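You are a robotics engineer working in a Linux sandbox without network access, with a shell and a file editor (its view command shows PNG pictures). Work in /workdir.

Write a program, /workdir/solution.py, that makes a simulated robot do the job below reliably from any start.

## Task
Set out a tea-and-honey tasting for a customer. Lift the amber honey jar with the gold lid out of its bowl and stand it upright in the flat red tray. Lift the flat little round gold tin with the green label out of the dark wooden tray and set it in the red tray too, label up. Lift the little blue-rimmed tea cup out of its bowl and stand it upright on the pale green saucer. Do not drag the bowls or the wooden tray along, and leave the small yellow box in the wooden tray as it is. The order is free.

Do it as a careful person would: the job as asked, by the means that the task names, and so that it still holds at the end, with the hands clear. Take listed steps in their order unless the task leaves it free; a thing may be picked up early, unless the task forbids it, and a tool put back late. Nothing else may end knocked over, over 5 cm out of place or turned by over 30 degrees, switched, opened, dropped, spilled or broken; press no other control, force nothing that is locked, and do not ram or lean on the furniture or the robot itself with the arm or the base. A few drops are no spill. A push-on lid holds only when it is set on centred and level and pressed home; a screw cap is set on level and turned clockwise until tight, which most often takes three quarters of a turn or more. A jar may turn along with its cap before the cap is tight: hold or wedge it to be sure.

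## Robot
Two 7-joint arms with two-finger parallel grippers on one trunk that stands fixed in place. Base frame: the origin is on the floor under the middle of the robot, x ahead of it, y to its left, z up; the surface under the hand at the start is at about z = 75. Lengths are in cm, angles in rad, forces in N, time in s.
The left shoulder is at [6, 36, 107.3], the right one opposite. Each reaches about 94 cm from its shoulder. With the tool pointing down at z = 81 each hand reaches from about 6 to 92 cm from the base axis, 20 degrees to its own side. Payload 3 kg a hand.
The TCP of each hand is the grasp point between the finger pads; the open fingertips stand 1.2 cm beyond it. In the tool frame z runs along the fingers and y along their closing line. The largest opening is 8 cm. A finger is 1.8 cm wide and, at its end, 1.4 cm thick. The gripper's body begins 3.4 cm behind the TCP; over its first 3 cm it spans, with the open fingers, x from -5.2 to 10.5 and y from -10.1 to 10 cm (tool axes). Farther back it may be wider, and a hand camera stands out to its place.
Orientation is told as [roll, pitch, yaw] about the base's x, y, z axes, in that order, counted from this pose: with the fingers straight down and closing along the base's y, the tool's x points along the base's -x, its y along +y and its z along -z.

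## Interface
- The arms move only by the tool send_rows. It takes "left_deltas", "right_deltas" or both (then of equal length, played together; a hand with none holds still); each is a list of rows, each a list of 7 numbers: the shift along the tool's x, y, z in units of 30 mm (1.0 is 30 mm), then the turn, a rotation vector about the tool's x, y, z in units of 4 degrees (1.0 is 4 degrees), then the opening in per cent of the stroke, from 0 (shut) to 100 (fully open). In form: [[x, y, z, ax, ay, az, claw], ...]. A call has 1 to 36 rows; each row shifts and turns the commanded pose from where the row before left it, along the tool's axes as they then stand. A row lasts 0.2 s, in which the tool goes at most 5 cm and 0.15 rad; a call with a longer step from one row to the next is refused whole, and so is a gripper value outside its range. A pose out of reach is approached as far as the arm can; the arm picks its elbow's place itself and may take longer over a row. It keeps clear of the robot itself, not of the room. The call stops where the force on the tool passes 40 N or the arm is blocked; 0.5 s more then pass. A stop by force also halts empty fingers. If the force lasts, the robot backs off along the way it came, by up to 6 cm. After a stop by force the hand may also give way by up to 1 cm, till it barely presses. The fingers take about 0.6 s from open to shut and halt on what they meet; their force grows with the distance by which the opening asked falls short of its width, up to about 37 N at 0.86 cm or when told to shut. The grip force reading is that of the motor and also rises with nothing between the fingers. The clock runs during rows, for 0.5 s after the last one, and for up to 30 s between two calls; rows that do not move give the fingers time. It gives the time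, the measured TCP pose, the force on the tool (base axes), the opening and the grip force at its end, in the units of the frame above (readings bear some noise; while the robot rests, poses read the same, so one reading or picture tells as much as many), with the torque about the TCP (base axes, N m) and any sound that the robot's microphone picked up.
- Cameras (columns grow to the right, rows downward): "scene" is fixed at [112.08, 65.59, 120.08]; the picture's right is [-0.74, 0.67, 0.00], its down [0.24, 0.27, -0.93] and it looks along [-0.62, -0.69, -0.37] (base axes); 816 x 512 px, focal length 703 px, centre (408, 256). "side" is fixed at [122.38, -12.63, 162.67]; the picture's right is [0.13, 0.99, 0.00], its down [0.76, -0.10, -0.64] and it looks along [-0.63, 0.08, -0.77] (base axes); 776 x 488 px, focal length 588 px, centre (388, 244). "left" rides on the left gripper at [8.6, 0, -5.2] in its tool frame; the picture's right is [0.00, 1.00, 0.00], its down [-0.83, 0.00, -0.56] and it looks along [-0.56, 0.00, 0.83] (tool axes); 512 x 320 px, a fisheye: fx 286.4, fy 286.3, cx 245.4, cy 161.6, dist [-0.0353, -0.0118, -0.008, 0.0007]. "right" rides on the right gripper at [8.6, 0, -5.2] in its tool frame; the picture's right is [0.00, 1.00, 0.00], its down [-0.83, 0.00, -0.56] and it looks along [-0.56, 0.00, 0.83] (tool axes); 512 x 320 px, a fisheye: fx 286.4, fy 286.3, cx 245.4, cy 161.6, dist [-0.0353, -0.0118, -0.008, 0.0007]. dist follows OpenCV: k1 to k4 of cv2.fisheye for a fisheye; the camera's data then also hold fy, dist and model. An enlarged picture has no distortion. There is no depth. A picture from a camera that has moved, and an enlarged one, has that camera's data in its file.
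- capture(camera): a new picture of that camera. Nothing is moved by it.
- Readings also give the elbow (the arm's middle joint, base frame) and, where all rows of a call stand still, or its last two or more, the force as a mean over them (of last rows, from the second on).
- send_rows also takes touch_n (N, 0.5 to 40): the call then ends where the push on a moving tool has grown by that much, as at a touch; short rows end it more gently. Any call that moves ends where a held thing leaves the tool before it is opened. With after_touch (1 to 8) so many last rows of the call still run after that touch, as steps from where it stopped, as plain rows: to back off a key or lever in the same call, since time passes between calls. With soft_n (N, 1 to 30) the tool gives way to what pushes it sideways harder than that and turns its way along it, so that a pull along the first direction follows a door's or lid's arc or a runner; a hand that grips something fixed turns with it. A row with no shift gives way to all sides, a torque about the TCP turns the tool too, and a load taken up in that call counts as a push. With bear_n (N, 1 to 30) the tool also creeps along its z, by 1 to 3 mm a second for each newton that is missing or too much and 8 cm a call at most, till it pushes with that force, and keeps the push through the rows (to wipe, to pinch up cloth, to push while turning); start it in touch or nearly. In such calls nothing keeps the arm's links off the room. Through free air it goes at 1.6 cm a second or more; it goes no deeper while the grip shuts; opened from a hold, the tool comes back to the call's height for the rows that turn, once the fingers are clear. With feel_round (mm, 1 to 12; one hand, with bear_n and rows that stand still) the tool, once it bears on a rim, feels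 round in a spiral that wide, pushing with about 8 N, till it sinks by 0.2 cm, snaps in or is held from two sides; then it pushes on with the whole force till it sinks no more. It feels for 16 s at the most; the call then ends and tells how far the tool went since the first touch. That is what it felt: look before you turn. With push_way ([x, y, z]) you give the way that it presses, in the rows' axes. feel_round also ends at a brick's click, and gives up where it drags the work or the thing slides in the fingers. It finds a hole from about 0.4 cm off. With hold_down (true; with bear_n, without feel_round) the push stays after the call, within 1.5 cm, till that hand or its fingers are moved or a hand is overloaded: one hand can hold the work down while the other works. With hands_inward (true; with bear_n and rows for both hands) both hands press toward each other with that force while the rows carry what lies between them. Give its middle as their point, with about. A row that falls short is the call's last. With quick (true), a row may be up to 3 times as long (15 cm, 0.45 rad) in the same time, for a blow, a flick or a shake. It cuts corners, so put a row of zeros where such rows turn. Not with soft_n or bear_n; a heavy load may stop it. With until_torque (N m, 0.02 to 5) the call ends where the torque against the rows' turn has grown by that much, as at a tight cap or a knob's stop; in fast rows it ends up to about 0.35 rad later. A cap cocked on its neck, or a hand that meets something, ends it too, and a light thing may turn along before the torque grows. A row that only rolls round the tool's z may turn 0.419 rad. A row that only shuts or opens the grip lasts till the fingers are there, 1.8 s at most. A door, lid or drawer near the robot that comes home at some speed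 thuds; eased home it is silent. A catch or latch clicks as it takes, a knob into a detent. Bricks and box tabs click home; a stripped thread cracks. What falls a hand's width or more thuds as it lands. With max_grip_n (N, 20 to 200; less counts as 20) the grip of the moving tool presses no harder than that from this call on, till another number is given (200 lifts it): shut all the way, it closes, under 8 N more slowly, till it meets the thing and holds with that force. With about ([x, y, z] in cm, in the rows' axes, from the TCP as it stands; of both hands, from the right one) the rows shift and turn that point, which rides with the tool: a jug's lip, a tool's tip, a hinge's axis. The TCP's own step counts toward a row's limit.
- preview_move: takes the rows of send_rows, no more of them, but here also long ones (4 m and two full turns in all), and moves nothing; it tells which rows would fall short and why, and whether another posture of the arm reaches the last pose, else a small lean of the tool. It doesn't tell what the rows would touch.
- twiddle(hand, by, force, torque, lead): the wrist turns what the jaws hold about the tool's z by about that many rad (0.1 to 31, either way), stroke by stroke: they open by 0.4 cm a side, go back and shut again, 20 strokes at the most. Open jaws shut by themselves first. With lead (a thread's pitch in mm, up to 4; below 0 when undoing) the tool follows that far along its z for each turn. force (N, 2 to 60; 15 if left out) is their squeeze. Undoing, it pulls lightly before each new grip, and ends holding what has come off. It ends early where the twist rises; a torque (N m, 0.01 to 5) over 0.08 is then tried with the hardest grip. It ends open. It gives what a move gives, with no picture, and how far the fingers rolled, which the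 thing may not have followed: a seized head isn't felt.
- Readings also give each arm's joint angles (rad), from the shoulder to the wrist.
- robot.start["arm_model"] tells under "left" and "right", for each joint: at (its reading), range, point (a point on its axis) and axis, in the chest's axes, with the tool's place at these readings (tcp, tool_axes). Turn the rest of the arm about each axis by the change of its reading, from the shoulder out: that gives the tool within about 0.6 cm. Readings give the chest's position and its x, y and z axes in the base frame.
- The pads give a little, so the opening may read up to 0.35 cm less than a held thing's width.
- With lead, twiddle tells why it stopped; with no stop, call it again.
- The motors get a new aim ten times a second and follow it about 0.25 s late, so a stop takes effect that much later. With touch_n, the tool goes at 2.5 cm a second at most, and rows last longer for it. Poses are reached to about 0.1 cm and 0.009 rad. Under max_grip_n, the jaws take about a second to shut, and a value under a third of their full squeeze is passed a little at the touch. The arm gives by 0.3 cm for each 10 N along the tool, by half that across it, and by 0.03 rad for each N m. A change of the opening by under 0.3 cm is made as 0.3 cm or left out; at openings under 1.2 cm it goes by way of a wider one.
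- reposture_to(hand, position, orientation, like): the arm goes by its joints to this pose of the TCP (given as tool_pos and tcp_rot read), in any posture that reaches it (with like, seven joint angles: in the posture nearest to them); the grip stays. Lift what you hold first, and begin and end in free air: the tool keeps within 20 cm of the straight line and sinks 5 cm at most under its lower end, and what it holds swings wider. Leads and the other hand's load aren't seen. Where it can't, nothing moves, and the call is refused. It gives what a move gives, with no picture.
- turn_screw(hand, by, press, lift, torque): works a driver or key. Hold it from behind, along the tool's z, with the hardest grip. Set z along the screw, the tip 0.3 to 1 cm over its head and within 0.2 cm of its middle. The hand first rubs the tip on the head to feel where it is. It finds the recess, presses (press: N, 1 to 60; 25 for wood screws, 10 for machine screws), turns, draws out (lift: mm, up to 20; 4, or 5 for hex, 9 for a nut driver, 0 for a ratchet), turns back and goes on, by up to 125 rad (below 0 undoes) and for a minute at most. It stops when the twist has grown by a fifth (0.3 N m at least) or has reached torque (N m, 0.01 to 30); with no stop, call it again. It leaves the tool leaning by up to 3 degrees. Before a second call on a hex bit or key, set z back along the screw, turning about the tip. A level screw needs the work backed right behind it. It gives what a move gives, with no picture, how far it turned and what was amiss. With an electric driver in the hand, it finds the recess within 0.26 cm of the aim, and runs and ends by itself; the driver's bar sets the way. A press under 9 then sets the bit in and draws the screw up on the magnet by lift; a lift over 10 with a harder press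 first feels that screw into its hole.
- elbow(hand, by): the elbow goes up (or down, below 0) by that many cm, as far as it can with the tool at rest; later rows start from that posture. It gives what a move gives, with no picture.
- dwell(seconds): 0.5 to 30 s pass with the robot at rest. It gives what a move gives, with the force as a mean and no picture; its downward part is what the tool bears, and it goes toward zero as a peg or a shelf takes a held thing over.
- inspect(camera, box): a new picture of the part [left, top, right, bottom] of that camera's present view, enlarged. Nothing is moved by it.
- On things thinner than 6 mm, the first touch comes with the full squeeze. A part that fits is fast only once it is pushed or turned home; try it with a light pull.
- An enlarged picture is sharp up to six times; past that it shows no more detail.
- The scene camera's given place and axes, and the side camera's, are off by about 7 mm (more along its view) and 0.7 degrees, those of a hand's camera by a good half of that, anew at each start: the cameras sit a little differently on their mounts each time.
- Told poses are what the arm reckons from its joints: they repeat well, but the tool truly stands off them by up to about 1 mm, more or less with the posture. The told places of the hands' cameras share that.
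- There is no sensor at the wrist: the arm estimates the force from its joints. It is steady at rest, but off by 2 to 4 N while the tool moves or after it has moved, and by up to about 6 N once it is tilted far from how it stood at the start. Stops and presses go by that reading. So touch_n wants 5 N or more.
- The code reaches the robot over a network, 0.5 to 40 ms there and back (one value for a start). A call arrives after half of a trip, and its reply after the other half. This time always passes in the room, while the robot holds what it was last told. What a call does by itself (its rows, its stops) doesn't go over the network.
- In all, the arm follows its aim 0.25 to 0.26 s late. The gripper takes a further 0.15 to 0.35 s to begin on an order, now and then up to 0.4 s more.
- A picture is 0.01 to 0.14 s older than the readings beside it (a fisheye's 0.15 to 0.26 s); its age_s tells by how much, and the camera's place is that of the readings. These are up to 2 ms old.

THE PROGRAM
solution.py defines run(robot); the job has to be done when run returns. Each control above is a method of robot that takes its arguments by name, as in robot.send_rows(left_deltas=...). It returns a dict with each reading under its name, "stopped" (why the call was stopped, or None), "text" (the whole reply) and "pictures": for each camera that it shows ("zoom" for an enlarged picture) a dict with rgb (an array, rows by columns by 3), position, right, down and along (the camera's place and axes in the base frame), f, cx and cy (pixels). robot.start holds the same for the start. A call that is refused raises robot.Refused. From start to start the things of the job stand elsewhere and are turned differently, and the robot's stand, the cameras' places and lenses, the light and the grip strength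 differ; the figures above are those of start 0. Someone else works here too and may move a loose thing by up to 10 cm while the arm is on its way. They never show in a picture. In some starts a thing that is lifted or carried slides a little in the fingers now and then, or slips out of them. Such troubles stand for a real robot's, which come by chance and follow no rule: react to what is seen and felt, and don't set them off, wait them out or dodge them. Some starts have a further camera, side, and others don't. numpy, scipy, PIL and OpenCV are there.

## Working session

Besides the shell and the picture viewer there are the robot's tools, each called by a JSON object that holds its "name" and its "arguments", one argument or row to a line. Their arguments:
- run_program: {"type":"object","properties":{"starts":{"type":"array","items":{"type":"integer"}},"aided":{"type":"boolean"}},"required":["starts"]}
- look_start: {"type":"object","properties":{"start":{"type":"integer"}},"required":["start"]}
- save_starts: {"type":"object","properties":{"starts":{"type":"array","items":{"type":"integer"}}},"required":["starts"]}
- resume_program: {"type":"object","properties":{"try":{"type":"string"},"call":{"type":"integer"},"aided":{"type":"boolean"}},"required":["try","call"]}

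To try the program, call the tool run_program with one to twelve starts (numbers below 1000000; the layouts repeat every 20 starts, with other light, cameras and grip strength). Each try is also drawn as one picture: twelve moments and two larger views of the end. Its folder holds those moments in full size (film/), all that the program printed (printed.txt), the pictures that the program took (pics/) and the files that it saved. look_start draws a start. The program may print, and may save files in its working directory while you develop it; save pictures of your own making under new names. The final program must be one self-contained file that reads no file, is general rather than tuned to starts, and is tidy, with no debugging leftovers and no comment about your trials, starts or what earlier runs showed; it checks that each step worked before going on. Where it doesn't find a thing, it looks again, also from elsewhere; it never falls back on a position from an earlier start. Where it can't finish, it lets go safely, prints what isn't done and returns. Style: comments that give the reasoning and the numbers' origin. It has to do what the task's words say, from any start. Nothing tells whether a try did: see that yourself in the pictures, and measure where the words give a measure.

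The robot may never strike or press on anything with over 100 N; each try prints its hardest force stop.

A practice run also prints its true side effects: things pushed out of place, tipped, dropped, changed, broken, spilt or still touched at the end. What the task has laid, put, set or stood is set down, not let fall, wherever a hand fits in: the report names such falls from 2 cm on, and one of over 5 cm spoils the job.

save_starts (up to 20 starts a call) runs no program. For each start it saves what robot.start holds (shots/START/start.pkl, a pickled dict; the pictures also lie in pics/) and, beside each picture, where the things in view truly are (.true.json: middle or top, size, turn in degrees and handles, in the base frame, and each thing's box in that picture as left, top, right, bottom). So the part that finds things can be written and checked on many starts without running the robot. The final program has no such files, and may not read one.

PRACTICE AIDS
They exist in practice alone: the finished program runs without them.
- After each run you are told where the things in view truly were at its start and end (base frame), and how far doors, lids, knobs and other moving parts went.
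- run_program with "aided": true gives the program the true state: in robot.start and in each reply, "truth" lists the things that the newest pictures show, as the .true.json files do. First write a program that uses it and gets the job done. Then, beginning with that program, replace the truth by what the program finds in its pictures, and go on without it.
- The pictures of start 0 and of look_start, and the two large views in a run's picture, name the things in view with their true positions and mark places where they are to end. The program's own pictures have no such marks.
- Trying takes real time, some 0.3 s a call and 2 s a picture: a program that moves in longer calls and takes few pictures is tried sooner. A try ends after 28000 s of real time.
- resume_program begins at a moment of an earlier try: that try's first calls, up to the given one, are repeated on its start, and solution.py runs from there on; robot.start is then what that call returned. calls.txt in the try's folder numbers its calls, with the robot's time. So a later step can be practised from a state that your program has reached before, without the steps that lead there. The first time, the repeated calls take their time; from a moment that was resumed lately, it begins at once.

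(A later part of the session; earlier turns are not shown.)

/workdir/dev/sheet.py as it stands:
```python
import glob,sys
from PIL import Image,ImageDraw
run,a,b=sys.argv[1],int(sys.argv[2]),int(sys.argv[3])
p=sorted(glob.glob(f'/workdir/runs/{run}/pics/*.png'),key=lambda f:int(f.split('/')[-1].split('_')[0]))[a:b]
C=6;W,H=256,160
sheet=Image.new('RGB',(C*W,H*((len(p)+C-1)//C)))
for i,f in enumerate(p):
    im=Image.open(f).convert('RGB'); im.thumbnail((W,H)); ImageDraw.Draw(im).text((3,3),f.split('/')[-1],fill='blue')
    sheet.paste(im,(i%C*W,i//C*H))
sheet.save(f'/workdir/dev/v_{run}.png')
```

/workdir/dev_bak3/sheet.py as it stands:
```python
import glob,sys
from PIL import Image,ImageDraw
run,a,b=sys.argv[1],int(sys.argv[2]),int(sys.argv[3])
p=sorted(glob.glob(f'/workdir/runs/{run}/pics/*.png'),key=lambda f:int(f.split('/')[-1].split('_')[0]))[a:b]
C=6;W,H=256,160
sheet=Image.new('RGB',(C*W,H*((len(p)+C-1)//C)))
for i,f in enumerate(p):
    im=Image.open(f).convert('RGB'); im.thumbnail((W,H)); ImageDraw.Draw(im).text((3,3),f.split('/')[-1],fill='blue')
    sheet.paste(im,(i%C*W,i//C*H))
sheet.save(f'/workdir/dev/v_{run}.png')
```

View /workdir/runs/036_start29988/film.png

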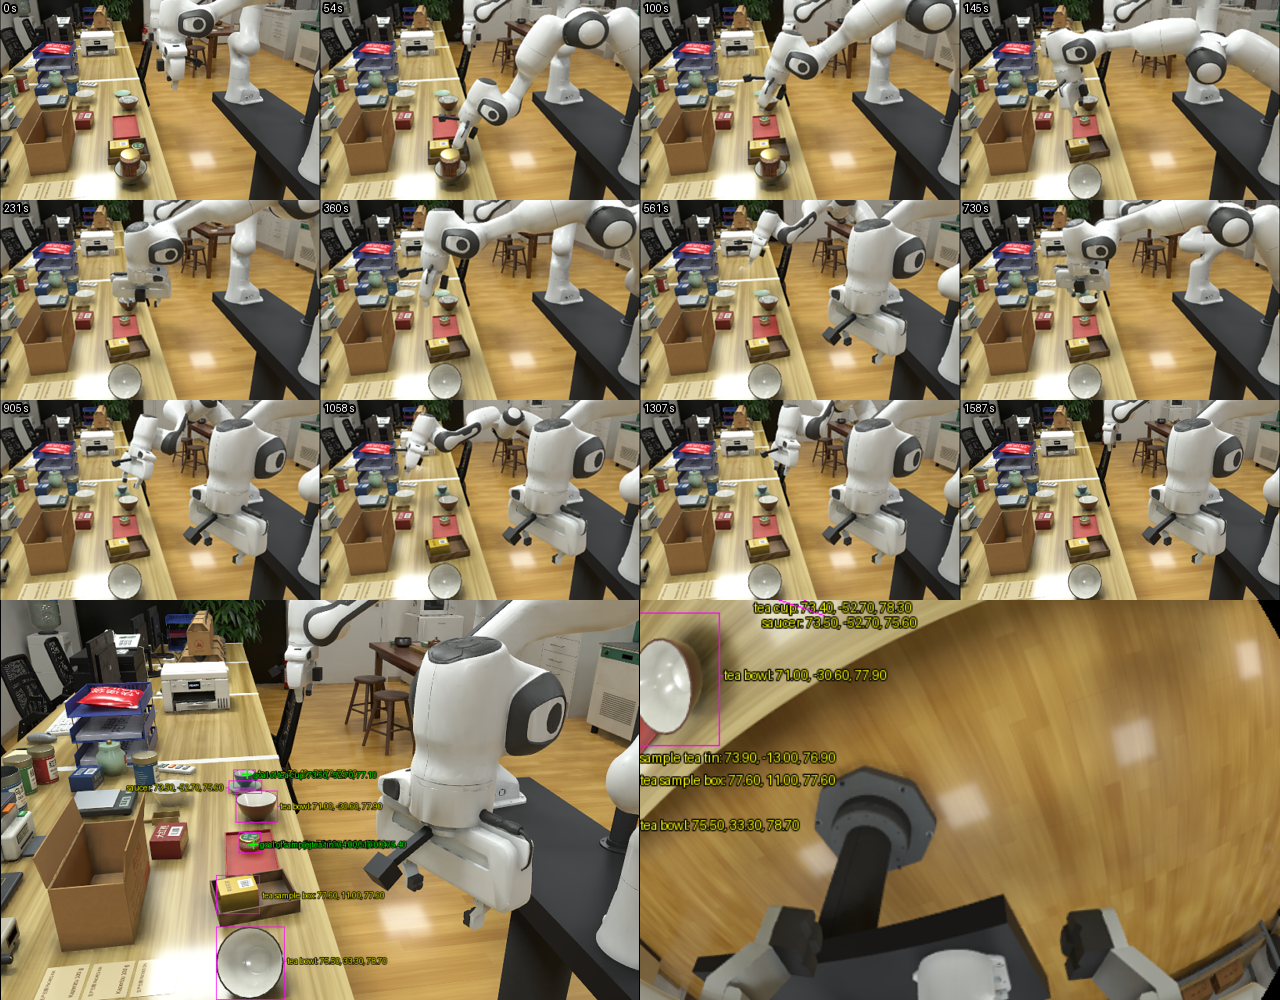

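```bash
cd /workdir; cat solution.py | sed -n 1,520p
```

```text
"""Set out a tea-and-honey tasting: jar and tin into the red tray, cup onto the saucer.

Everything is found with the hand cameras, which are first calibrated on their own finger pads.
Each thing then goes through the same loop: look, plan a grip that suits both the pick and the
set-down, look again from just above, grip, carry low, set down by touch, and look whether it
stands where it should. Whatever goes amiss on the way (a thing moved, a slip) only sends the
loop back to looking. Lengths are in cm, angles in rad, forces in N, places in the base frame.
"""
from dataclasses import dataclass, replace
from itertools import product
from typing import Callable

import cv2
import numpy as np
from scipy.ndimage import gaussian_filter1d
from scipy.optimize import differential_evolution, least_squares
from scipy.spatial.transform import Rotation

DEG = np.pi / 180
UP = np.array([0.0, 0.0, 1.0])
COUNTER = 75.0  # height of the counter, from the robot's description


def unit(vector):
    return vector / np.maximum(np.linalg.norm(vector, axis=-1, keepdims=True), 1e-12)


def level(angle):
    """Horizontal unit vector(s) at this angle from the x axis."""
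    return np.stack([np.cos(angle), np.sin(angle), np.zeros_like(angle)], -1)


def lean_of(axis):
    return np.arctan2(np.hypot(axis[0], axis[1]), axis[2])


def tipped(axis):
    """The shortest rotation that takes the vertical to this axis."""
    return Rotation.from_rotvec(unit(np.cross(UP, axis)) * lean_of(axis)).as_matrix()


def at_height(point, z):
    return np.array([point[0], point[1], z])


# ------------------------------------------------------------------------------------------------
# Pictures and colours
# ------------------------------------------------------------------------------------------------

# Each camera is white-balanced so that the counter gets this colour; porcelain is then neutral.
COUNTER_RGB = np.array([170.0, 150.0, 105.0])


class Picture:
    """A hand camera's picture with its corrected place. Hidden pixels are NaN."""

    def __init__(self, shot, shift=0.0, gains=(1.0, 1.0, 1.0), hiders=()):
        self.shot = shot
        self.place = np.asarray(shot["position"], float) + shift
        self.axes = np.array([shot["right"], shot["down"], shot["along"]], float)
        # One ceiling for all channels keeps glare white; the +4 calms the ratios in the dark.
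        rgb = np.minimum(shot["rgb"] * np.asarray(gains), 255 * min(gains)).astype(np.float32)
        self.rgb = cv2.GaussianBlur(rgb, (0, 0), 1.0) + 4
        self.hide(hiders)

    def hide(self, hiders):
        """Mask the outline of each set of points."""
        hidden = np.zeros(self.rgb.shape[:2], np.uint8)
        for points in hiders:
            corners = np.clip(self.project(points), -3000, 3000).astype(np.int32)
            cv2.fillConvexPoly(hidden, cv2.convexHull(corners), 1)
        self.rgb[hidden > 0] = np.nan
        self.light = self.rgb.mean(2) / np.float32(COUNTER_RGB.mean())  # 1 on the counter
        self.red = np.log(self.rgb[..., 0] / self.rgb[..., 1])          # +0.12 on the counter
        self.blue = np.log(self.rgb[..., 2] / self.rgb[..., 1])         # -0.35 on the counter

    def project(self, points):
        shot = self.shot
        ray = (points - self.place) @ self.axes.T
        if shot.get("model") == "fisheye":
            angle = np.arctan2(np.hypot(ray[..., 0], ray[..., 1]), ray[..., 2])
            square = np.minimum(angle, 1.2) ** 2  # the lens polynomial folds back outside the picture
            radius = angle * (1 + square * np.polyval(np.asarray(shot["dist"])[::-1], square))
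            flat = unit(ray[..., :2]) * radius[..., None]
        else:
            flat = ray[..., :2] / np.maximum(ray[..., 2:], 1e-2)
        return flat * [shot["f"], shot.get("fy", shot["f"])] + [shot["cx"], shot["cy"]]

    def sample(self, image, points):
        """The image's values where a 2-D array of points appears; NaN where it is not seen."""
        pixels = self.project(points).astype(np.float32)
        return cv2.remap(image.astype(np.float32), pixels, None, cv2.INTER_LINEAR,
                         borderValue=(np.nan,) * 4)


def over(value, limit, softness=0.08):
    """A soft threshold, from 0 below the limit to 1 above it."""
    return np.clip((value - limit) / softness + 0.5, 0, 1)


# Each limit lies about midway between a material's measured (red, blue) and its neighbours'.
def label_green(p):  # (-0.52, -0.15)
    return over(-p.red, 0.3, 0.15)


def rim_blue(p):  # (-0.23, +0.32), much paler in a blurred picture
    return over(p.blue - p.red, 0.2, 0.2) * over(p.blue, 0.03)


def saucer_green(p):  # (-0.15, -0.08)
    return over(-p.red, 0.07, 0.05) * over(p.red, -0.32) * over(-p.blue, -0.06) * over(p.blue, -0.26)


def tray_red(p):  # (+0.67, 0)
    return over(p.red, 0.38) * over(p.blue, -0.25)


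def bare_counter(p):  # (+0.12, -0.35)
    return (over(-p.blue, 0.2) * over(p.blue, -0.6) * over(p.red, 0.0, 0.05) * over(-p.red, -0.3)
            * over(p.light, 0.55, 0.15))


def dark_wood(p):  # half as light as the counter, and greyer where the lamps gleam on it
    return (over(-p.light, -0.8, 0.15) * over(p.rgb[..., 2] - p.rgb[..., 0], -42, 12)
            * over(p.red, -0.1))


def box_yellow(p):  # (+0.05, -0.8), or washed out by glare
    return np.maximum(over(-p.blue, 0.55), over(p.light, 1.4, 0.2)) * over(p.light, 0.7, 0.2)


def lid_gold(p):  # (+0.1, -0.5); glare may wash out a part of it, but never to the saucer's green
    return (np.maximum(over(-p.blue, 0.36, 0.2), 0.6 * over(p.light, 1.4, 0.2)) * over(p.light, 0.22)
            * over(-p.red, -0.25) * over(p.red, -0.08, 0.05))


def seal_red(p):  # thin strokes, redder than the white paper on either side
    paper = cv2.morphologyEx(np.nan_to_num(p.red), cv2.MORPH_OPEN, np.ones((9, 9)))
    return over(p.red - paper, 0.07, 0.1) * over(-paper, -0.3) * over(p.light, 0.55, 0.15) * over(p.blue, -0.28)


def honey_or_label(p):  # a third as light as the counter, or (+0.03, -0.1)
    return np.maximum(over(-p.light, -0.4, 0.2), over(p.blue, -0.2) * over(-p.red, -0.15) * over(p.light, 0.8))


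# ------------------------------------------------------------------------------------------------
# The things
# ------------------------------------------------------------------------------------------------

@dataclass(frozen=True, eq=False)
class Kind:
    """Size and looks of one sort of thing, measured on the things themselves."""
    name: str
    half: tuple            # (radius,) if round, else half of the length and of the width
    height: float
    colour: Callable = None
    wall: float = 0.0      # a vessel's wall thickness ...
    floor: float = 0.0     # ... and the height of its floor
    circle: float = 0.0    # radius of the circle on top by which a round thing is located
    band: tuple = ()       # radii between which its colour shows
    edge: Callable = None  # an image that falls off, or for a thin rim peaks, at that circle

    @property
    def radius(self):
        return float(np.linalg.norm(self.half))


TIN = Kind("tea tin", (2.6,), 3.0, label_green, circle=2.07, band=(1.3, 1.9),
           edge=lambda p: -2 * p.red)
JAR = Kind("honey jar", (3.6,), 9.5, lid_gold, circle=3.08, band=(0.0, 2.8),
           edge=lambda p: 1.5 * p.light)
CUP = Kind("tea cup", (3.3,), 4.3, rim_blue, circle=3.11, band=(3.0, 3.25),
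           edge=lambda p: p.blue - p.red)
SEAL = Kind("paper seal round the jar's lid", (3.15,), 1.3, seal_red, circle=3.15)
BOWL = Kind("bowl", (5.6,), 5.9, wall=1.3, floor=0.7)
SAUCER = Kind("saucer", (5.0,), 1.2, saucer_green, floor=1.2, edge=lambda p: 1.5 * (p.blue - p.red))
RED_TRAY = Kind("red tray", (6.0, 11.0), 1.2, tray_red, wall=0.6, floor=0.4, edge=lambda p: p.red + p.blue)
WOOD_TRAY = Kind("wooden tray", (8.0, 6.5), 3.0, dark_wood, wall=0.6, floor=0.4,
                 edge=lambda p: (p.rgb[..., 2] - p.rgb[..., 1]) / 30)
BOX = Kind("yellow box", (3.75, 3.0), 4.5, box_yellow)
SNAG = Kind("something that a fingertip met", (0.3,), 1.0)

HOME_OF = {TIN: WOOD_TRAY, JAR: replace(BOWL, name="jar's bowl"), CUP: replace(BOWL, name="cup's bowl")}
# The flat tin goes first: once the tall jar is in the tray, it is in the way of the wide hand.
GOAL_OF = {TIN: RED_TRAY, JAR: RED_TRAY, CUP: SAUCER}


@dataclass(eq=False)
class Thing:
    kind: Kind
    top: np.ndarray          # the middle of its top
    axis: np.ndarray = None  # from its foot to its top
    yaw: float = 0.0

    def __post_init__(self):
        self.axis = UP if self.axis is None else self.axis

    @property
    def foot(self):
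        return self.top - self.kind.height * self.axis

    @property
    def lean(self):
        return lean_of(self.axis)

    @property
    def fallen(self):
        return self.kind is JAR and self.lean > 45 * DEG

    @property
    def axes(self):
        return tipped(self.axis) @ Rotation.from_euler("z", self.yaw).as_matrix()

    def hull(self, margin=0.0):
        """Points on the top and bottom edges of a round thing."""
        ring = (self.kind.radius + margin) * level(np.arange(0, 360, 15) * DEG) @ self.axes.T
        return np.concatenate([self.top + ring, self.foot + ring])

    def local(self, points):
        """Points in the thing's own axes, counted from the middle of its top."""
        return (points - self.top) @ self.axes

    def outside(self, points):
        """How far the points lie outside its outline; negative inside."""
        flat, half = self.local(points)[..., :2], self.kind.half
        if len(half) == 1:
            return np.linalg.norm(flat, axis=-1) - half[0]
        beyond = abs(flat) - half
        return np.linalg.norm(np.maximum(beyond, 0), axis=-1) + np.minimum(beyond.max(-1), 0)

    def gap(self, points):
        """How far the points keep from it. All below it counts as solid, as hands come from above."""
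        kind, side, above = self.kind, self.outside(points), self.local(points)[..., 2]
        gap = np.maximum(side, above)
        if kind.wall:
            gap = np.maximum(gap, np.minimum(-side - kind.wall, above + kind.height - kind.floor))
        return gap


# ------------------------------------------------------------------------------------------------
# Finding things in pictures
# ------------------------------------------------------------------------------------------------

GOOD_FIT = 0.65  # a true fit has about 0.9 of its outline on an edge, a false one under 0.5


def grid(centre, span, cell, axes=np.eye(3)):
    """A square of points about the centre: rows along the first axis, columns along the second."""
    steps = np.arange(-round(span / cell), round(span / cell) + 1) * cell
    return centre + steps[:, None, None] * axes[:, 0] + steps[None, :, None] * axes[:, 1]


def correlate(values, kernel):
    return cv2.filter2D(np.nan_to_num(values).astype(np.float32), -1, kernel.astype(np.float32),
                        borderType=cv2.BORDER_CONSTANT)


def find_patch(picture, kind, near, span, before=None):
    """Locate a thing of one plain colour, whose top is at the height of `near`.

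    Its outline is laid so as to cover as much of its colour, and as little of the ground around
    it, as can be. What is hidden or glaring counts for neither, and what that leaves open is kept
    as it was `before`. Returns the share of the thing that shows its colour, and the thing.
    """
    ground = dark_wood if kind is BOX else bare_counter
    images = np.dstack([kind.colour(picture), ground(picture)])
    # Its sides show in a slanting view; the mean of the top's and the foot's plan allows for them.
    depths = (0.0,) if kind in (BOX, SAUCER) else (0.0, kind.height)
    found = Thing(kind, near)
    for cell, reach, turns in ((0.4, span, np.arange(-90, 90, 6)), (0.12, 0.7, np.arange(-4, 5))):
        points = grid(found.top, reach + kind.radius, cell)
        plan = np.mean([picture.sample(images, points - depth * UP) for depth in depths], 0)
        penalty = 1e3 * (abs(points - found.top).max(-1) > reach)
        if before:
            penalty = penalty + 0.5 * np.linalg.norm(points - before.top, axis=-1)
        options = []
        for yaw in found.yaw + turns * DEG if len(kind.half) == 2 else [0.0]:
            shape = over(-Thing(kind, 0 * UP, yaw=yaw).outside(grid(0 * UP, kind.radius, cell)), 0, cell)
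            score = correlate(plan[..., 0] - 0.7 * plan[..., 1], shape) * cell ** 2 - penalty
            options.append((score.max(), points.reshape(-1, 3)[score.argmax()], yaw))
        _, top, yaw = max(options, key=lambda option: option[0])
        found = Thing(kind, top, yaw=yaw)
    own, other = np.nan_to_num(plan[found.outside(points) < 0]).mean(0)
    return own if other < 0.5 * own else 0.0, found


def guess_circles(picture, kind, near, span, axis=UP, count=1):
    """Likely places of a round thing's top in the plane through `near`, as (score, thing).

    The score is the share of its circle along which an edge runs, times the share of its band
    that has the right colour.
    """
    cell = 0.16
    points = grid(near, span + kind.circle, cell, tipped(axis))
    plan = picture.sample(np.dstack([np.log(picture.light), picture.red, picture.blue,
                                     kind.colour(picture)]), points)
    slope = np.gradient(cv2.GaussianBlur(plan[..., :3], (0, 0), 0.7), axis=(0, 1))
    # Squared as complex numbers, rising and falling edges add up instead of cancelling.
    edges = np.nan_to_num((slope[0] + 1j * slope[1]) ** 2).sum(-1)
    edges /= abs(edges) + 0.03 ** 2
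    offsets = grid(0 * UP, kind.circle + 0.5, cell) @ [1, 1j, 0]
    ring = np.exp(-0.5 * ((abs(offsets) - kind.circle) / 0.16) ** 2)
    ring = ring / ring.sum() * np.exp(2j * np.angle(offsets))
    band = (abs(offsets) >= kind.band[0]) & (abs(offsets) <= kind.band[1])
    score = ((correlate(edges.real, ring.real) + correlate(edges.imag, ring.imag))
             * correlate(plan[..., 3], band / band.sum()))
    guesses = []
    for _ in range(count):
        top = points.reshape(-1, 3)[score.argmax()]
        guesses.append((float(score.max()), Thing(kind, top, axis)))
        score[np.linalg.norm(points - top, axis=-1) < kind.radius] = -1
    return guesses


def centred(picture, guess, span):
    """The guess shifted onto the largest blot of its colour, however that is slanted; None without one."""
    cell = 0.2
    points = grid(guess.top, span, cell)
    blot = np.exp(-0.5 * (np.linalg.norm(grid(0 * UP, 5, cell), axis=-1) / guess.kind.circle) ** 2)
    score = correlate(picture.sample(guess.kind.colour(picture), points), blot) * cell ** 2
    return replace(guess, top=points.reshape(-1, 3)[score.argmax()]) if score.max() > 0.7 else None


def trace_edge(picture, image, points, outward, tangent, reach, ridge=False, innermost=True):
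    """Seek an edge within `reach` of each point of an outline.

    Returns a function that tells how far such points lie off the edge (cm), and each edge's
    strength: the fall of the image there, or the ridge's height; NaN where it is hidden.
    """
    cell = 0.02
    steps = np.arange(-reach - 0.2, reach + 0.21, cell)
    profile = picture.sample(image, points[:, None] + outward[:, None] * steps[:, None])
    if ridge:
        response = (gaussian_filter1d(profile, 3, mode="nearest")
                    - gaussian_filter1d(profile, 12, mode="nearest", truncate=1.5))
    else:
        response = -5 * gaussian_filter1d(profile, 2, order=1, mode="nearest")
    hidden = np.isnan(response[:, len(steps) // 2])
    response = np.nan_to_num(response) * (abs(steps) <= reach)
    # Inside a label or lid nothing varies, so its own edge is the first; stronger ones may lie beyond.
    peaks = (response >= np.roll(response, -1, 1)) & (response >= 0.4 * response.max(1, keepdims=True))
    best = peaks.argmax(1) if innermost else response.argmax(1)
    strength = np.where(hidden, np.nan, response[np.arange(len(points)), best])
    seen = picture.project(points + outward * steps[best, None])
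    across = unit(picture.project(points + 0.01 * tangent) - picture.project(points))[:, ::-1] * [1, -1]
    across *= np.linalg.norm(points - picture.place, axis=1, keepdims=True) / picture.shot["f"]
    return lambda moved: ((picture.project(moved) - seen) * across).sum(1), strength


def outline(thing):
    """Points along the line on its top by which a thing is located, and the outward direction at each."""
    kind = thing.kind
    if len(kind.half) == 1:
        outward = level(np.arange(0, 360, 6) * DEG)
        points = (kind.circle or kind.radius) * outward
    else:
        outward = level(np.repeat([0, 90, 180, 270], 15) * DEG)
        along = np.tile(np.linspace(-0.9, 0.9, 15), 4)[:, None] * np.cross(UP, outward)
        points = (outward + along) * [*kind.half, 0]
    return thing.top + points @ thing.axes.T, outward @ thing.axes.T


def fit_outline(pictures, guess, may_lean=False):
    """Fit a thing's outline to the edges in one picture or two.

    A circle's apparent size gives its distance. A flat thing's height is known, and its size may
    vary instead, as the light counter bleeds over its edge in a blurred view. Two pictures have to
    agree on the lean, but may differ a little on the place, as the camera is slightly askew.
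    Returns the thing and the least share of its visible outline that lies on a clear edge.
    """
    kind, flat = guess.kind, not guess.kind.circle

    def placed(values):
        shift, lean, yaw, apart = values[:3], values[3:5], values[5], values[6:]
        thing = Thing(kind, guess.top + shift * [1, 1, not flat],
                      unit(guess.axis + may_lean * guess.axes[:, :2] @ lean),
                      guess.yaw + yaw * (len(kind.half) == 2))
        points, outward = outline(thing)
        points += flat * shift[2] * outward
        return thing, [points] if len(pictures) == 1 else [points - apart, points + apart], outward

    def misses(values):
        return [off(points - sunk)[strength > 0.06] for points, (off, sunk, strength) in zip(placed(values)[1], traces)]

    values, scale = np.zeros(9), 2.5 if flat else 1.0  # flat things are seen in the coarser wide view
    stiffness = np.array([0.01, 0.01, 0.2 if flat else 0.01, 0.01, 0.01, 0.01, 0.1, 0.1, 0.1])
    for reach in scale * np.array([0.5, 0.25, 0.15]):
        thing, outlines, outward = placed(values)
        traces = []
        for picture, points in zip(pictures, outlines):
            # Where its side faces the camera, a flat thing ends at its foot ...
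            facing = (unit(picture.place - points) * outward).sum(1)
            sunk = flat * (facing > 0)[:, None] * kind.height * UP
            off, strength = trace_edge(picture, kind.edge(picture), points - sunk, outward,
                                       np.cross(thing.axis, outward), reach, kind is CUP, kind in (TIN, JAR))
            if kind is JAR:  # ... and the lid's gold goes on down its skirt
                strength[facing > 0.1] = np.nan
            traces.append((off, sunk, strength))
        values = least_squares(lambda v: np.concatenate([*misses(v), stiffness * v]), values,
                               loss="cauchy", f_scale=reach / 4).x
    return placed(values)[0], min((abs(miss) < 0.06 * scale).sum() / max(np.isfinite(strength).sum(), len(strength) / 2)
                                  for miss, (_, _, strength) in zip(misses(values), traces))


def measure(pictures, guess, span, axes):
    """The round thing within `span` of the guess, with about one of these axes; else None."""
    kind = guess.kind
    guesses = [found for picture in pictures for axis in axes for depth in (-1.3, 0, 1.3)
               for found in guess_circles(picture, kind, guess.top + depth * unit(guess.top - picture.place),
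                                          span, axis)]
    guesses.sort(key=lambda found: -found[0])
    best, best_share = None, GOOD_FIT
    for score, start in guesses[:2 + len(axes) // 3]:
        if score < 0.1:
            break
        thing, share = fit_outline(pictures, start, may_lean=True)
        if thing.lean < 4 * DEG:  # within the fit's own error
            thing = fit_outline(pictures, replace(thing, axis=UP))[0]
            share += 0.05  # of two like fits, the upright one is the likelier
        if share > best_share and -1.5 < thing.hull()[:, 2].min() - COUNTER < 5.5:
            best, best_share = thing, share
    return best


def measure_fallen(pictures, near):
    """The jar on its side, from two pictures of its seal, which is within 5 of `near`; else None.

    Its lid then only mirrors what is near. The seal's two red lines show from every side, and the
    honey tells which way the jar runs from them.
    """
    lines, honey = (0.35, 1.35), (4.0, 5.5, 7.0)  # how far under the jar's top they are
    bodies = [honey_or_label(picture) for picture in pictures]
    strokes = [np.nan_to_num(seal_red(picture)) for picture in pictures]
    # The wider blurs lead the search to the thin lines.
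    funnels = [sum(cv2.GaussianBlur(image, (0, 0), blur) for blur in (1.5, 5, 15)) for image in strokes]
    arc = level(np.linspace(-75, 75, 25) * DEG)

    def axes_of(poses):
        return level(poses[3]) * np.sin(poses[4, :, None]) + UP * np.cos(poses[4, :, None])

    def cover(poses, images, depths):
        """For each picture and pose, the image's mean along the near side of the jar at these depths."""
        top, axis, shares = poses[:3].T, axes_of(poses), []
        for picture, image in zip(pictures, images):
            aside = unit(np.cross(axis, picture.place - top))
            rim = top[:, None] + SEAL.radius * arc @ np.stack([np.cross(aside, axis), aside, axis], 1)
            points = np.concatenate([rim - depth * axis[:, None] for depth in depths], 1)
            shares.append(np.nan_to_num(picture.sample(image, points)).mean(1))
        return np.array(shares)

    # Each quarter of the compass is searched by itself, as the seal looks much the same end for end.
    fits = [differential_evolution(
        lambda poses: -(cover(poses, funnels, lines) + 0.3 * cover(poses, bodies, honey)).sum(0),
        [*zip(near - 5, near + 5), (way - 60 * DEG, way + 60 * DEG), (35 * DEG, 110 * DEG)],
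        popsize=40, tol=0.002, seed=0, polish=False, vectorized=True, updating="deferred")
        for way in np.arange(0, 360, 90) * DEG]
    pose = min(fits, key=lambda fit: fit.fun).x[:, None]
    return Thing(JAR, pose[:3, 0], axes_of(pose)[0]) if cover(pose, strokes, lines).mean() > GOOD_FIT else None


def sag(picture, thing):
    """How far a held tin or jar hangs below where it is thought to be, or None.

    Going down its side that faces the camera, the colour of its top ends at a known depth.
    """
    toward = thing.local(picture.place)
    if np.hypot(toward[0], toward[1]) - thing.kind.circle < 0.3 * toward[2]:
        return None  # too steep a view to show that side
    spokes = level(np.arctan2(toward[1], toward[0]) + np.linspace(-0.4, 0.4, 15)) @ tipped(thing.axis).T
    depths = np.arange(-0.8, 4.0, 0.05)
    points = thing.top + thing.kind.circle * spokes - depths[:, None, None] * thing.axis
    colour = np.nan_to_num(picture.sample(thing.kind.colour(picture), points), nan=1.0)
    ended = np.quantile(colour, 0.8 if thing.kind is TIN else 0.5, axis=1) < 0.5  # the label bears print
    skirt = 0.45 if thing.kind is JAR else 0.0
    return depths[ended.argmax()] - skirt if ended.any() and not ended[0] else None


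def white_balance(picture, near):
    """The gains that give the commonest colour about a point, which is the counter's, its set value."""
    points = grid(near, 12, 0.5, np.diag([1, 2, 1]))
    colours = picture.sample(picture.rgb, points).reshape(-1, 3)
    colours = colours[np.isfinite(colours).all(1)]
    tints = np.log(colours[:, ::2] / colours[:, 1:2])
    alike = np.linalg.norm(tints[::7, None] - tints, axis=-1) < 0.05
    return COUNTER_RGB / (np.median(colours[alike[alike.sum(1).argmax()]], 0) - 4)


def camera_error(picture, tcp, turn):
    """How far the camera sits off its told place (tool axes), from a picture of the shut pads.

    Their side is a dark rectangle between light fingers: at x = 0.9, 1.654 wide, up to z = 1.04.
    Its place in the picture gives the error across the view, its width the error along it.
    """
    x, half, end, cell = 0.9, 0.827, 1.04, 0.04
    points = grid(tcp + turn @ [x, 0, end], 2.8, cell, turn[:, 1:])
    y, z, _ = grid(0 * UP, 1.3, cell).transpose(2, 0, 1)
    pads = (abs(y) < half) & (z < 0)
    around = (abs(y) < 1.2) & (z < 0.3) & ~pads
    plan = picture.sample(np.log(picture.light), points)
    score = correlate(plan, around / around.sum() - pads / pads.sum())
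    shift = points.reshape(-1, 3)[score.argmax()] - points.mean((0, 1))

    border = [([x, side * half, z], [0, side, 0]) for side in (-1, 1) for z in np.linspace(-0.25, 0.85, 12)]
    border += [([x, y, end], [0, 0, 1]) for y in np.linspace(-0.65, 0.65, 12)]
    points, outward = np.array(border).transpose(1, 0, 2) @ turn.T
    for reach in (0.2, 0.1):
        off, strength = trace_edge(picture, -np.sqrt(picture.light), tcp + points + shift, outward,
                                   np.cross(turn[:, 0], outward), reach)
        fit = least_squares(lambda s: off(tcp + points + s), shift, loss="cauchy", f_scale=0.03)
        shift = fit.x
    good = (abs(fit.fun) < 0.03) & (strength > 0.1)
    return -shift @ turn if good.mean() > 0.85 and np.linalg.norm(shift) < 2 else None


# ------------------------------------------------------------------------------------------------
# The arms
# ------------------------------------------------------------------------------------------------

FULL_OPENING = 8.0
TIP = 1.2               # the fingertips stand this far beyond the TCP ...
```

```bash
cd /workdir; python dev/sheet.py 036_start29988 22 40; sed -n 84,115p runs/036_start29988/calls.txt; ls runs/036_start29988/film
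```

```text
84 120.1 s send_rows
85 120.1 s inspect
86 124.7 s send_rows
87 125.8 s send_rows
88 125.9 s inspect
89 127.2 s send_rows
90 128.3 s send_rows
91 128.3 s capture
92 130.5 s send_rows
93 132.4 s send_rows
94 132.4 s inspect
95 136.3 s send_rows
96 137.4 s send_rows
97 137.4 s inspect
98 143.4 s send_rows
99 145.3 s send_rows
100 145.3 s inspect
101 150.5 s send_rows
102 151.6 s send_rows
103 151.7 s inspect
104 155.8 s send_rows
105 156.9 s send_rows
106 156.9 s capture
107 158.3 s send_rows
108 159.5 s send_rows
109 159.5 s inspect
110 163.7 s send_rows
111 164.8 s send_rows
112 164.9 s inspect
113 166.0 s send_rows
114 167.2 s send_rows
115 167.2 s inspect
00_0s.png
01_54s.png
02_100s.png
03_145s.png
04_231s.png
05_360s.png
06_561s.png
07_730s.png
08_905s.png
09_1058s.png
10_1307s.png
11_1587s.png
```

```bash
cd /workdir; cat solution.py | sed -n 520,950p
```

```text
TIP = 1.2               # the fingertips stand this far beyond the TCP ...
PALM = 3.4              # ... and the gripper's body begins this far behind it
REACH = 70.8            # shoulder to wrist; the stretched arm has 71.9
TRAVEL = COUNTER + 21   # with the TCP this high, the empty hand clears even the open gift box (19)
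TOUCH = 6.5             # N; the force estimate wanders by up to 4 N in free motion


class Setback(Exception):
    """A step did not work out; the job looks again and starts that thing anew."""


def attitude(heading, tilt):
    """Tool axes with the camera toward `heading` and the fingers tilted that way from straight down.

    Heading away from the robot, a tilt adds reach, lifts the camera and steepens its view.
    """
    ahead = level(heading)
    x, z = ahead * np.cos(tilt) + UP * np.sin(tilt), ahead * np.sin(tilt) - UP * np.cos(tilt)
    return np.stack([x, np.cross(z, x), z], -1)


def finger_points(opening, side):
    """One finger's corners in tool axes: 1.8 wide, 1.4 thick at its end, flaring toward the body."""
    section = [(0.0, TIP), (0.45, TIP), (0.9, TIP), (1.35, TIP), (1.35, -0.5), (2.0, -1.4), (2.65, -2.2),
               (2.65, -PALM), (0.0, -0.6)]
    return np.array([[x, side * (opening / 2 + y), z] for x in (-0.9, 0, 0.9) for y, z in section])


def body_points():
    """The underside of the gripper's body, and of the camera's bracket across it, in tool axes."""
    body = [[x, y, z] for x, z in ((-3, -5), (-2, -PALM), (2, -PALM), (3, -5)) for y in np.linspace(-10, 10, 17)]
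    bracket = [[x, y, -PALM] for x in np.linspace(-5.2, 10.5, 13) for y in (-2.5, 0, 2.5)]
    return np.array(body + bracket)


class Arm:
    def __init__(self, robot, side):
        self.robot, self.side = robot, side
        self.mirror = 1 if side == "left" else -1
        self.shoulder = np.add(robot.start["chest position"], robot.start["arm_model"][side]["point"][0])
        self.read(robot.start)
        self.opening = FULL_OPENING
        self.lens = robot.start["pictures"][side]
        first = Picture(self.lens)
        self.camera_place = (first.place - self.tcp) @ self.turn
        self.camera_axes = first.axes @ self.turn
        self.camera_error, self.gains = np.zeros(3), np.ones(3)

    def read(self, reply):
        self.tcp = np.array(reply[f"{self.side}_tool_pos"])
        self.turn = Rotation.from_euler("xyz", reply[f"{self.side}_tcp_rot"]).as_matrix() @ np.diag([-1, 1, -1])
        self.width = reply[f"{self.side}_width"]
        self.squeeze = reply[f"{self.side}_grasp_force"]

    # -- what it can reach -------------------------------------------------------------------------

    def bearing(self, point):
        away = point - self.shoulder
        return np.arctan2(away[..., 1], away[..., 0])

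    def roll(self, tcp, turn):
        """How far the wrist is rolled back from 'camera on the far side'; it has -29 to 299 degrees."""
        x = turn[:, 0] @ tipped(-turn[:, 2])
        roll = self.mirror * (np.arctan2(x[1], x[0]) - self.bearing(tcp))
        return (roll + 45 * DEG) % (360 * DEG) - 45 * DEG

    def stretch(self, tcp, turn):
        """Distance from the shoulder to the wrist, which is 20.7 behind the TCP and 8.8 off its axis."""
        to_shoulder = self.shoulder - (tcp - 20.7 * turn[..., 2])
        along = (to_shoulder * turn[..., 2]).sum(-1)
        return np.hypot(along, np.linalg.norm(np.cross(to_shoulder, turn[..., 2]), axis=-1) - 8.8)

    def can_follow(self, poses):
        rows = self.rows(poses, step=30, swing=0.8)
        return "fall short" not in self.robot.preview_move(**{f"{self.side}_deltas": rows[:36]})["text"]

    # -- moving ------------------------------------------------------------------------------------

    def rows(self, poses, step, swing=0.12):
        """Rows through the (tcp, turn) poses; the wrist always rolls the way that is open to it."""
        rows, tcp, turn = [], self.tcp, self.turn
        for end, end_turn in poses:
            start, fingers, roll = tcp, turn[:, 2], self.roll(tcp, turn)
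            rolling, tilting = self.roll(end, end_turn) - roll, end_turn[:, 2] - fingers
            heading = self.bearing(start) + self.mirror * roll
            veer = self.bearing(end) - self.bearing(start) + self.mirror * rolling
            count = int(max(np.linalg.norm(end - start) / step, (abs(veer) + np.linalg.norm(tilting)) / swing)) + 1
            for part in np.arange(1, count + 1) / count:
                to = start + part * (end - start)
                to_turn = tipped(-unit(fingers + part * tilting)) @ attitude(heading + part * veer, 0.0)
                spin = Rotation.from_matrix(turn.T @ to_turn).as_rotvec() / (4 * DEG)
                rows.append(np.r_[(to - tcp) @ turn / 3, spin, 100 * self.opening / FULL_OPENING].tolist())
                tcp, turn = to, to_turn
        return rows

    def move(self, poses, step=4.0, touch=None, rest=0):
        """Follow the poses, `step` cm a row, then rest for some rows. False if it was stopped."""
        rows = self.rows(poses, step) + [[0.0] * 6 + [100 * self.opening / FULL_OPENING]] * rest
        guard = {"touch_n": touch} if touch else {}
        for first in range(0, len(rows), 36):
            reply = self.robot.send_rows(**{f"{self.side}_deltas": rows[first:first + 36]}, **guard)
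            self.read(reply)
            if reply["stopped"]:
                return False
        return True

    def shift(self, by, **how):
        return self.move([(self.tcp + by, self.turn)], **how)

    def set_opening(self, opening):
        self.opening = opening
        # With a hair of motion in it, the row does not wait for fingers that a thing holds back.
        self.shift(0.05 * UP, rest=5)

    def travel(self, tcp, turn, opening=FULL_OPENING):
        """Take the empty hand straight up, across above everything, and straight down."""
        far = np.linalg.norm((tcp - self.tcp)[:2]) > 1 or np.trace(turn.T @ self.turn) < 2.99
        free = not far or self.tcp[2] > TRAVEL - 0.5 or self.move([self.raised(self.tcp, self.turn)])
        self.opening = opening
        free = free and (not far or self.move([self.raised(tcp, turn)]))
        # The rest at the end lets the arm settle: a picture is up to 0.26 s older than its pose.
        free = free and self.move([(tcp, turn)], step=2.5, rest=2)
        if not free or np.linalg.norm(self.tcp - tcp) > 1:
            if free:
                self.unwind()
            raise Setback(f"the {self.side} hand did not get to {np.round(tcp, 1)}")

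    def unwind(self):
        """Get an arm that has run into its joint limits back to the posture in which it began."""
        position, orientation, joints = (self.robot.start[f"{self.side}_{reading}"]
                                         for reading in ("tool_pos", "tcp_rot", "joint angles"))
        self.move([(at_height(self.tcp, TRAVEL + 5), self.turn)])  # on its way the hand may sink by 5
        try:
            self.read(self.robot.reposture_to(hand=self.side, position=position, orientation=orientation, like=joints))
        except self.robot.Refused as refusal:
            print(f"The {self.side} arm stays as it is: {refusal}")

    def raised(self, tcp, turn):
        """The pose lifted to travelling height, drawn in a little where the arm is too short for that."""
        return self.drawn_in(at_height(tcp, max(tcp[2], TRAVEL)), turn), turn

    def drawn_in(self, tcp, turn):
        while self.stretch(tcp, turn) > REACH + 0.5:
            tcp = tcp - 0.5 * level(self.bearing(tcp))
        return tcp

    # -- looking -----------------------------------------------------------------------------------

    def face(self, point, distance, tilt, roll=0.0, opening=FULL_OPENING):
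        """Aim the camera at a point from this distance."""
        turn = attitude(self.bearing(point) + self.mirror * roll, tilt)
        tcp = point - turn @ (self.camera_place + distance * self.camera_axes[2])
        self.travel(*self.raised(tcp, turn), opening)

    def picture(self, point=None, radius=0.0, hiders=()):
        """The whole view, or a sharper enlargement of `radius` about a point. The fingers are masked."""
        if point is None:
            shot = self.robot.capture(camera=self.side)["pictures"][self.side]
        else:
            view = Picture(self.lens)
            view.place, view.axes = self.tcp + self.turn @ self.camera_place, self.camera_axes @ self.turn.T
            size = np.array(view.light.shape[::-1])
            half = min(self.lens["f"] * np.arctan2(radius, np.linalg.norm(point - view.place)), size[1] / 2)
            middle = np.clip(view.project(point), half, size - half)
            box = [int(edge) for edge in np.r_[middle - half, middle + half]]
            shot = self.robot.inspect(camera=self.side, box=box)["pictures"]["zoom"]
        fingers = [np.concatenate([finger_points(self.width + spare, side) * [1.3, 1, 1.15] for spare in (-0.4, 0.4)])
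                   for side in (-1, 1)]
        return Picture(shot, self.turn @ self.camera_error, self.gains,
                       [self.tcp + points @ self.turn.T for points in fingers] + list(hiders))

    def calibrate(self, station):
        """Find the camera's true place; where the pads show badly against the ground, try elsewhere."""
        for offset in ([0, 0, 0], [0, -14, 0], [0, 14, 0], [-8, 0, 0], [-8, -14, 0]):
            self.face(station + offset, 38, 25 * DEG, opening=0.0)
            error = camera_error(Picture(self.picture(self.tcp, 2.4).shot), self.tcp, self.turn)
            if error is not None and self.width < 0.1:
                self.camera_error = error
                return
        print(f"The {self.side} camera could not be calibrated; going by its told place.")

    def park(self):
        """Wait in front of the counter, well to the side of all that the other hand can reach."""
        self.travel(np.array([54.0, 56.0 * self.mirror, COUNTER + 28]), attitude(self.mirror * 25 * DEG, 0.0))


# ------------------------------------------------------------------------------------------------
# Planning grips and ways
# ------------------------------------------------------------------------------------------------

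# Inside its bowl there is no room for a finger beside the cup, so the fingers go into the cup
# and spread. At that depth it stops them near 2.2; told 3.0, they show whether it is still there.
CUP_ENTRY, CUP_SPREAD = 1.3, 3.0
CARRY_GAP = {TIN: 1.2, JAR: 1.8, CUP: 1.3}  # under a carried thing: room to sag, yet little to fall


@dataclass(frozen=True)
class Grip:
    """How the hand sits on a round thing, whatever the heading."""
    tilt: float         # of the fingers from the thing's axis
    depth: float        # of the TCP below the thing's top
    opening: float      # on the way in and out ...
    width: float        # ... and on the thing
    cost: float
    ahead: float = 0.0  # from the TCP to the thing's axis

    @property
    def inside(self):
        return self.width > self.opening

    @property
    def stroke(self):
        """The way in, from where the fingertips are 2 off the thing."""
        return self.depth + TIP + 2

    @property
    def top(self):
        """The middle of the thing's top in tool axes."""
        return np.array([self.ahead, 0, self.depth]) @ attitude(0.0, self.tilt)

    @property
    def axis(self):
        """The thing's axis in tool axes."""
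        return UP @ attitude(0.0, self.tilt)

    @property
    def points(self):
        """The room that the hand needs. The fingers' travel counts, lest they clamp a wall as well."""
        return np.concatenate([body_points()] + [finger_points(opening, side)
                                                 for opening in (self.opening, self.width) for side in (-1, 1)])


# Only the tin's top 0.4 stands above its tray's rim: too little to carry it by, enough to slide it.
PINCH = Grip(0.0, 0.37 - TIP, 6.2, 2 * TIN.radius, 0.0)
# A fallen jar is taken so near its top that, as it swings upright, its lid passes the palm.
SWINGS = [Grip(tilt * DEG, 1.15, FULL_OPENING, 2 * JAR.radius, 0.0) for tilt in (-45, 45)]


@dataclass
class Plan:
    """The hand's pose for this grip on a thing that is taken to have this axis, and where that is to go."""
    arm: Arm
    grip: Grip
    axis: np.ndarray
    tcp: np.ndarray
    turn: np.ndarray
    onto: Kind


def grips_for(kind):
    """The grips on a thing, the best first."""
    grips, width = [], 2 * kind.radius
    for tilt in np.array([-20, -10, 0, 5, 10, 15, 20, 25, 30, 37, 45]) * DEG:
        if kind is TIN:  # the fingertips' low corner stays 0.35 above its foot, or more where cramped
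            depth = kind.height - 0.35 - TIP * np.cos(tilt) - 0.9 * np.sin(abs(tilt))
            grips += [Grip(tilt, depth - less, opening, width, 2 * abs(tilt - 10 * DEG) + less + 7.0 - opening)
                      for less in (0, 0.6, 1.3) for opening in (7.0, 6.3, 5.8)]
        elif kind is JAR:  # as deep as the lid's edge lets the palm come, to get past the shoulder
            depth = (PALM - 0.35 - 3.15 * np.sin(abs(tilt))) / np.cos(tilt)
            grips.append(Grip(tilt, depth, FULL_OPENING, width, 4 * abs(tilt - 5 * DEG)))
        elif abs(tilt) < 31 * DEG:  # in the cup it is the fingertips that have to be on its axis
            grips.append(Grip(tilt, 1.66 - TIP * np.cos(tilt), CUP_ENTRY, CUP_SPREAD, 3 * abs(tilt - 10 * DEG),
                              TIP * np.sin(tilt)))
    return sorted(grips, key=lambda grip: grip.cost)


def hanging(grip, turn):
    """The grip as it is once the load is lifted from this attitude.

    A fallen jar swings about where the pads' corners bear on its shoulder, 1.3 further down its
    axis than the TCP, till their friction halts it some 18 degrees short of plumb.
    """
    if grip not in SWINGS:
        return grip
    tilt = np.arctan2(turn[2, 0], -turn[2, 2]) + np.sign(grip.tilt) * 18 * DEG
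    swing = tilt - grip.tilt
    return replace(grip, tilt=tilt, ahead=1.3 * np.sin(swing), depth=grip.depth + 1.3 * (1 - np.cos(swing)))


def righted(thing, by):
    """The thing turned toward the upright, about its middle, by up to this angle."""
    axis = Rotation.from_rotvec(by * unit(np.cross(thing.axis, UP))).apply(thing.axis) if by < thing.lean else UP
    return Thing(thing.kind, thing.top + thing.kind.height / 2 * (axis - thing.axis), axis)


def clearance(points, things):
    """The least gap between each set of points and the things or the counter."""
    gaps = points[..., 2] - COUNTER
    for thing in things:
        gaps = np.minimum(gaps, thing.gap(points))
    return gaps.min(-1)


def best_pose(arm, grip, tops, things, axis=UP, costs=(0.0,)):
    """The best hand pose with this grip on a thing whose top is at one of `tops`: (cost, tcp, turn)."""
    if not len(tops):
        return np.inf, None, None
    tops = np.reshape(tops, (-1, 1, 3))
    rolls = np.arange(-20, 281, 4 if len(tops) == 1 else 10) * DEG
    turns = tipped(axis) @ attitude(arm.bearing(tops) + arm.mirror * rolls, grip.tilt)
    tcps = tops - turns @ grip.top
    stretch = np.maximum(arm.stretch(tcps, turns), arm.stretch(tcps + grip.stroke * at_height(axis, 0), turns))
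    # Reach to spare is worth some tilt, as a goal may yet be moved away.
    cost = np.reshape(costs, (-1, 1)) + 0.5 * abs(rolls - 3 * DEG) + 0.02 * np.maximum(stretch - REACH + 8, 0) ** 2
    usable = (stretch < REACH) & (turns[..., 2, 2] < -np.cos(55 * DEG))
    if grip in SWINGS:
        cost += 20 * abs(turns[..., 2, 1])  # the line between the pads is the hinge, so it should be level
    points = tcps[usable, None] + np.einsum("nij,pj->npi", turns[usable], grip.points)
    if lean_of(axis) > 0:  # the hand comes in along the thing's axis
        points = np.concatenate([points + part * grip.stroke * axis for part in (0, 0.5, 1)], 1)
    # Heights are known well and may be cut fine; to the sides, ample room is preferred.
    room = clearance(points + 0.6 * UP, things)
    cost[usable] += np.where(clearance(points + 0.1 * UP, things) > 0.15, 3 * np.maximum(0.7 - room, 0), np.inf)
    cost[~usable] = np.inf
    best = np.unravel_index(cost.argmin(), cost.shape)
    return cost[best], tcps[best], turns[best]


def places_on(goal, kind, things):
    """Where on its goal a thing may stand, as places of its top and their costs."""
    turn = goal.axes
    spots = grid(at_height(goal.top, COUNTER + goal.kind.floor), 8, 0.75, turn).reshape(-1, 3)
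    wanted = goal.top
    if goal.kind is RED_TRAY:  # side by side, the jar at the end that it comes from
        left = turn[:, 1] * np.sign(turn[1, 1] - 0.5 * turn[0, 1])
        wanted = goal.top + (5.25 if kind is JAR else -3.0) * left
    room = -goal.outside(spots) - goal.kind.wall - (0.0 if kind is CUP else 0.5)
    for other in things:
        if other.kind in GOAL_OF:
            room = np.minimum(room, other.outside(spots) - 0.7)
    if kind is TIN and not any(other.kind is JAR and goal.outside(other.foot) < 0 for other in things):
        room = np.minimum(room, kind.radius - (spots - goal.top) @ left - 1.4)  # leaves the jar its half
    spots = spots[room > kind.radius]
    costs = (1.0 if kind is CUP else 0.5) * np.linalg.norm((spots - wanted)[:, :2], axis=1)
    return spots + kind.height * UP, costs


def place_in(home, kind, things):
    """The roomiest place for a thing in the bowl or tray that it came from, told in the same way."""
    spots = grid(at_height(home.top, COUNTER + home.kind.floor), 6, 0.2).reshape(-1, 3)
    room = np.min([-home.outside(spots) - home.kind.wall]
                  + [other.outside(spots) for other in things if other.kind is BOX], 0)
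    best = (room - 0.1 * np.linalg.norm(spots - home.top, axis=1)).argmax()
    return spots[[best]] + kind.height * UP, np.zeros(1)


def seated(thing, things):
    """The thing set exactly on what it stands on, which tells its height better than a picture does."""
    floor = COUNTER + max([0] + [other.kind.floor for other in things if other.outside(thing.foot) < 0])
    if thing.lean > 0 or abs(thing.foot[2] - floor) > 0.4:
        return thing
    return replace(thing, top=at_height(thing.top, floor + thing.kind.height))


def stands_on(thing, goal):
    """Whether a thing stands upright on the floor of its goal and well within it."""
    within = -goal.outside(thing.foot) - goal.kind.wall - thing.kind.radius
    return thing.lean < 7 * DEG and within > -0.4 and abs(thing.foot[2] - COUNTER - goal.kind.floor) < 0.7


def ground_height(spots, radius, things, ends=()):
    """The height of whatever stands within `radius` of each spot.

    What merely stands close beside one of the `ends` counts only where a spot comes closer still.
    """
    heights = np.full(len(spots), COUNTER)
    for thing in things:
        if thing.lean > 0:
            hull = thing.hull()
            away, top = np.linalg.norm((spots[:, None] - hull)[..., :2], axis=-1).min(1) - 0.5, hull[:, 2].max()
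        else:
            away, top = thing.outside(spots), thing.top[2]
        near = away < min([radius] + [away[end] - 0.1 for end in ends if away[end] > radius - 1.3])
        heights[near] = np.maximum(heights[near], top)
    return heights


def low_way(kind, start, end, things):
    """Places for a carried thing's foot, 1.5 apart, that keep just above what lies beneath.

    The way bows to one side if that takes it past something instead of over it.
    """
    line = at_height(end - start, 0)
    parts = np.linspace(0, 1, int(np.linalg.norm(line) / 1.5) + 2)[:, None]
    aside = unit(np.cross(UP, line)) * np.minimum(1, 4 * np.minimum(parts, 1 - parts))
    ways = []
    for bow in (0, -3, 3, -5.5, 5.5) if len(parts) > 11 else (0,):
        spots = start + parts * line + bow * aside
        heights = ground_height(spots, kind.radius + 1.0, things, ends=(0, -1)) + CARRY_GAP[kind]
        exposure = np.linalg.norm(np.diff(spots, axis=0), axis=1) @ (heights[1:] - COUNTER)  # length times height
        ways.append((exposure + 15 * heights.max() + 0.5 * abs(bow), spots, heights))
    _, spots, heights = min(ways, key=lambda way: way[0])
    # It is up one place before an edge, and climbs and sinks by 2 a place at the most.
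    apart = abs(np.arange(len(spots))[:, None] - np.arange(len(spots)))
    spots[:, 2] = (heights - 2 * np.maximum(apart - 1, 0)).max(1)
    return np.vstack([spots, at_height(end, heights[-1])])


# ------------------------------------------------------------------------------------------------
# The job
# ------------------------------------------------------------------------------------------------

# Views from 38 cm onto these points cover all of the counter that the arms reach.
STATIONS = [np.array([x, y, COUNTER]) for x, y in
            ((71, 18), (71, -38), (70, 38), (70, -3), (70, -22), (70, -62), (84, 10), (84, -45))]
# Axes from which a fit finds its way to any lean, up to a tin that stands on its edge.
LEANING = [UP] + [unit(UP + np.tan(lean * DEG) * level(way * DEG))
                  for lean, step in ((20, 60), (40, 45), (62, 30), (85, 20)) for way in np.arange(0.0, 360.0, step)]
ATTEMPTS = 8  # for each thing


class Stuck(Exception):
    """Looking again and trying again will not help with this thing."""


@dataclass
class Held:
    """What is in the hand, with the middle of its top in tool axes."""
    kind: Kind
    grip: Grip
    top: np.ndarray
    askew: bool  # then it is gripped anew once it stands, and set down squarely


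class Job:
    def __init__(self, robot):
        self.arms = [Arm(robot, "left"), Arm(robot, "right")]
        self.arm = None          # the one at work; the other keeps out of its way
        self.held = None
        self.things = {}         # where each kind was last seen
        self.overviews = []      # the first wide pictures, for a first idea of where things are
```

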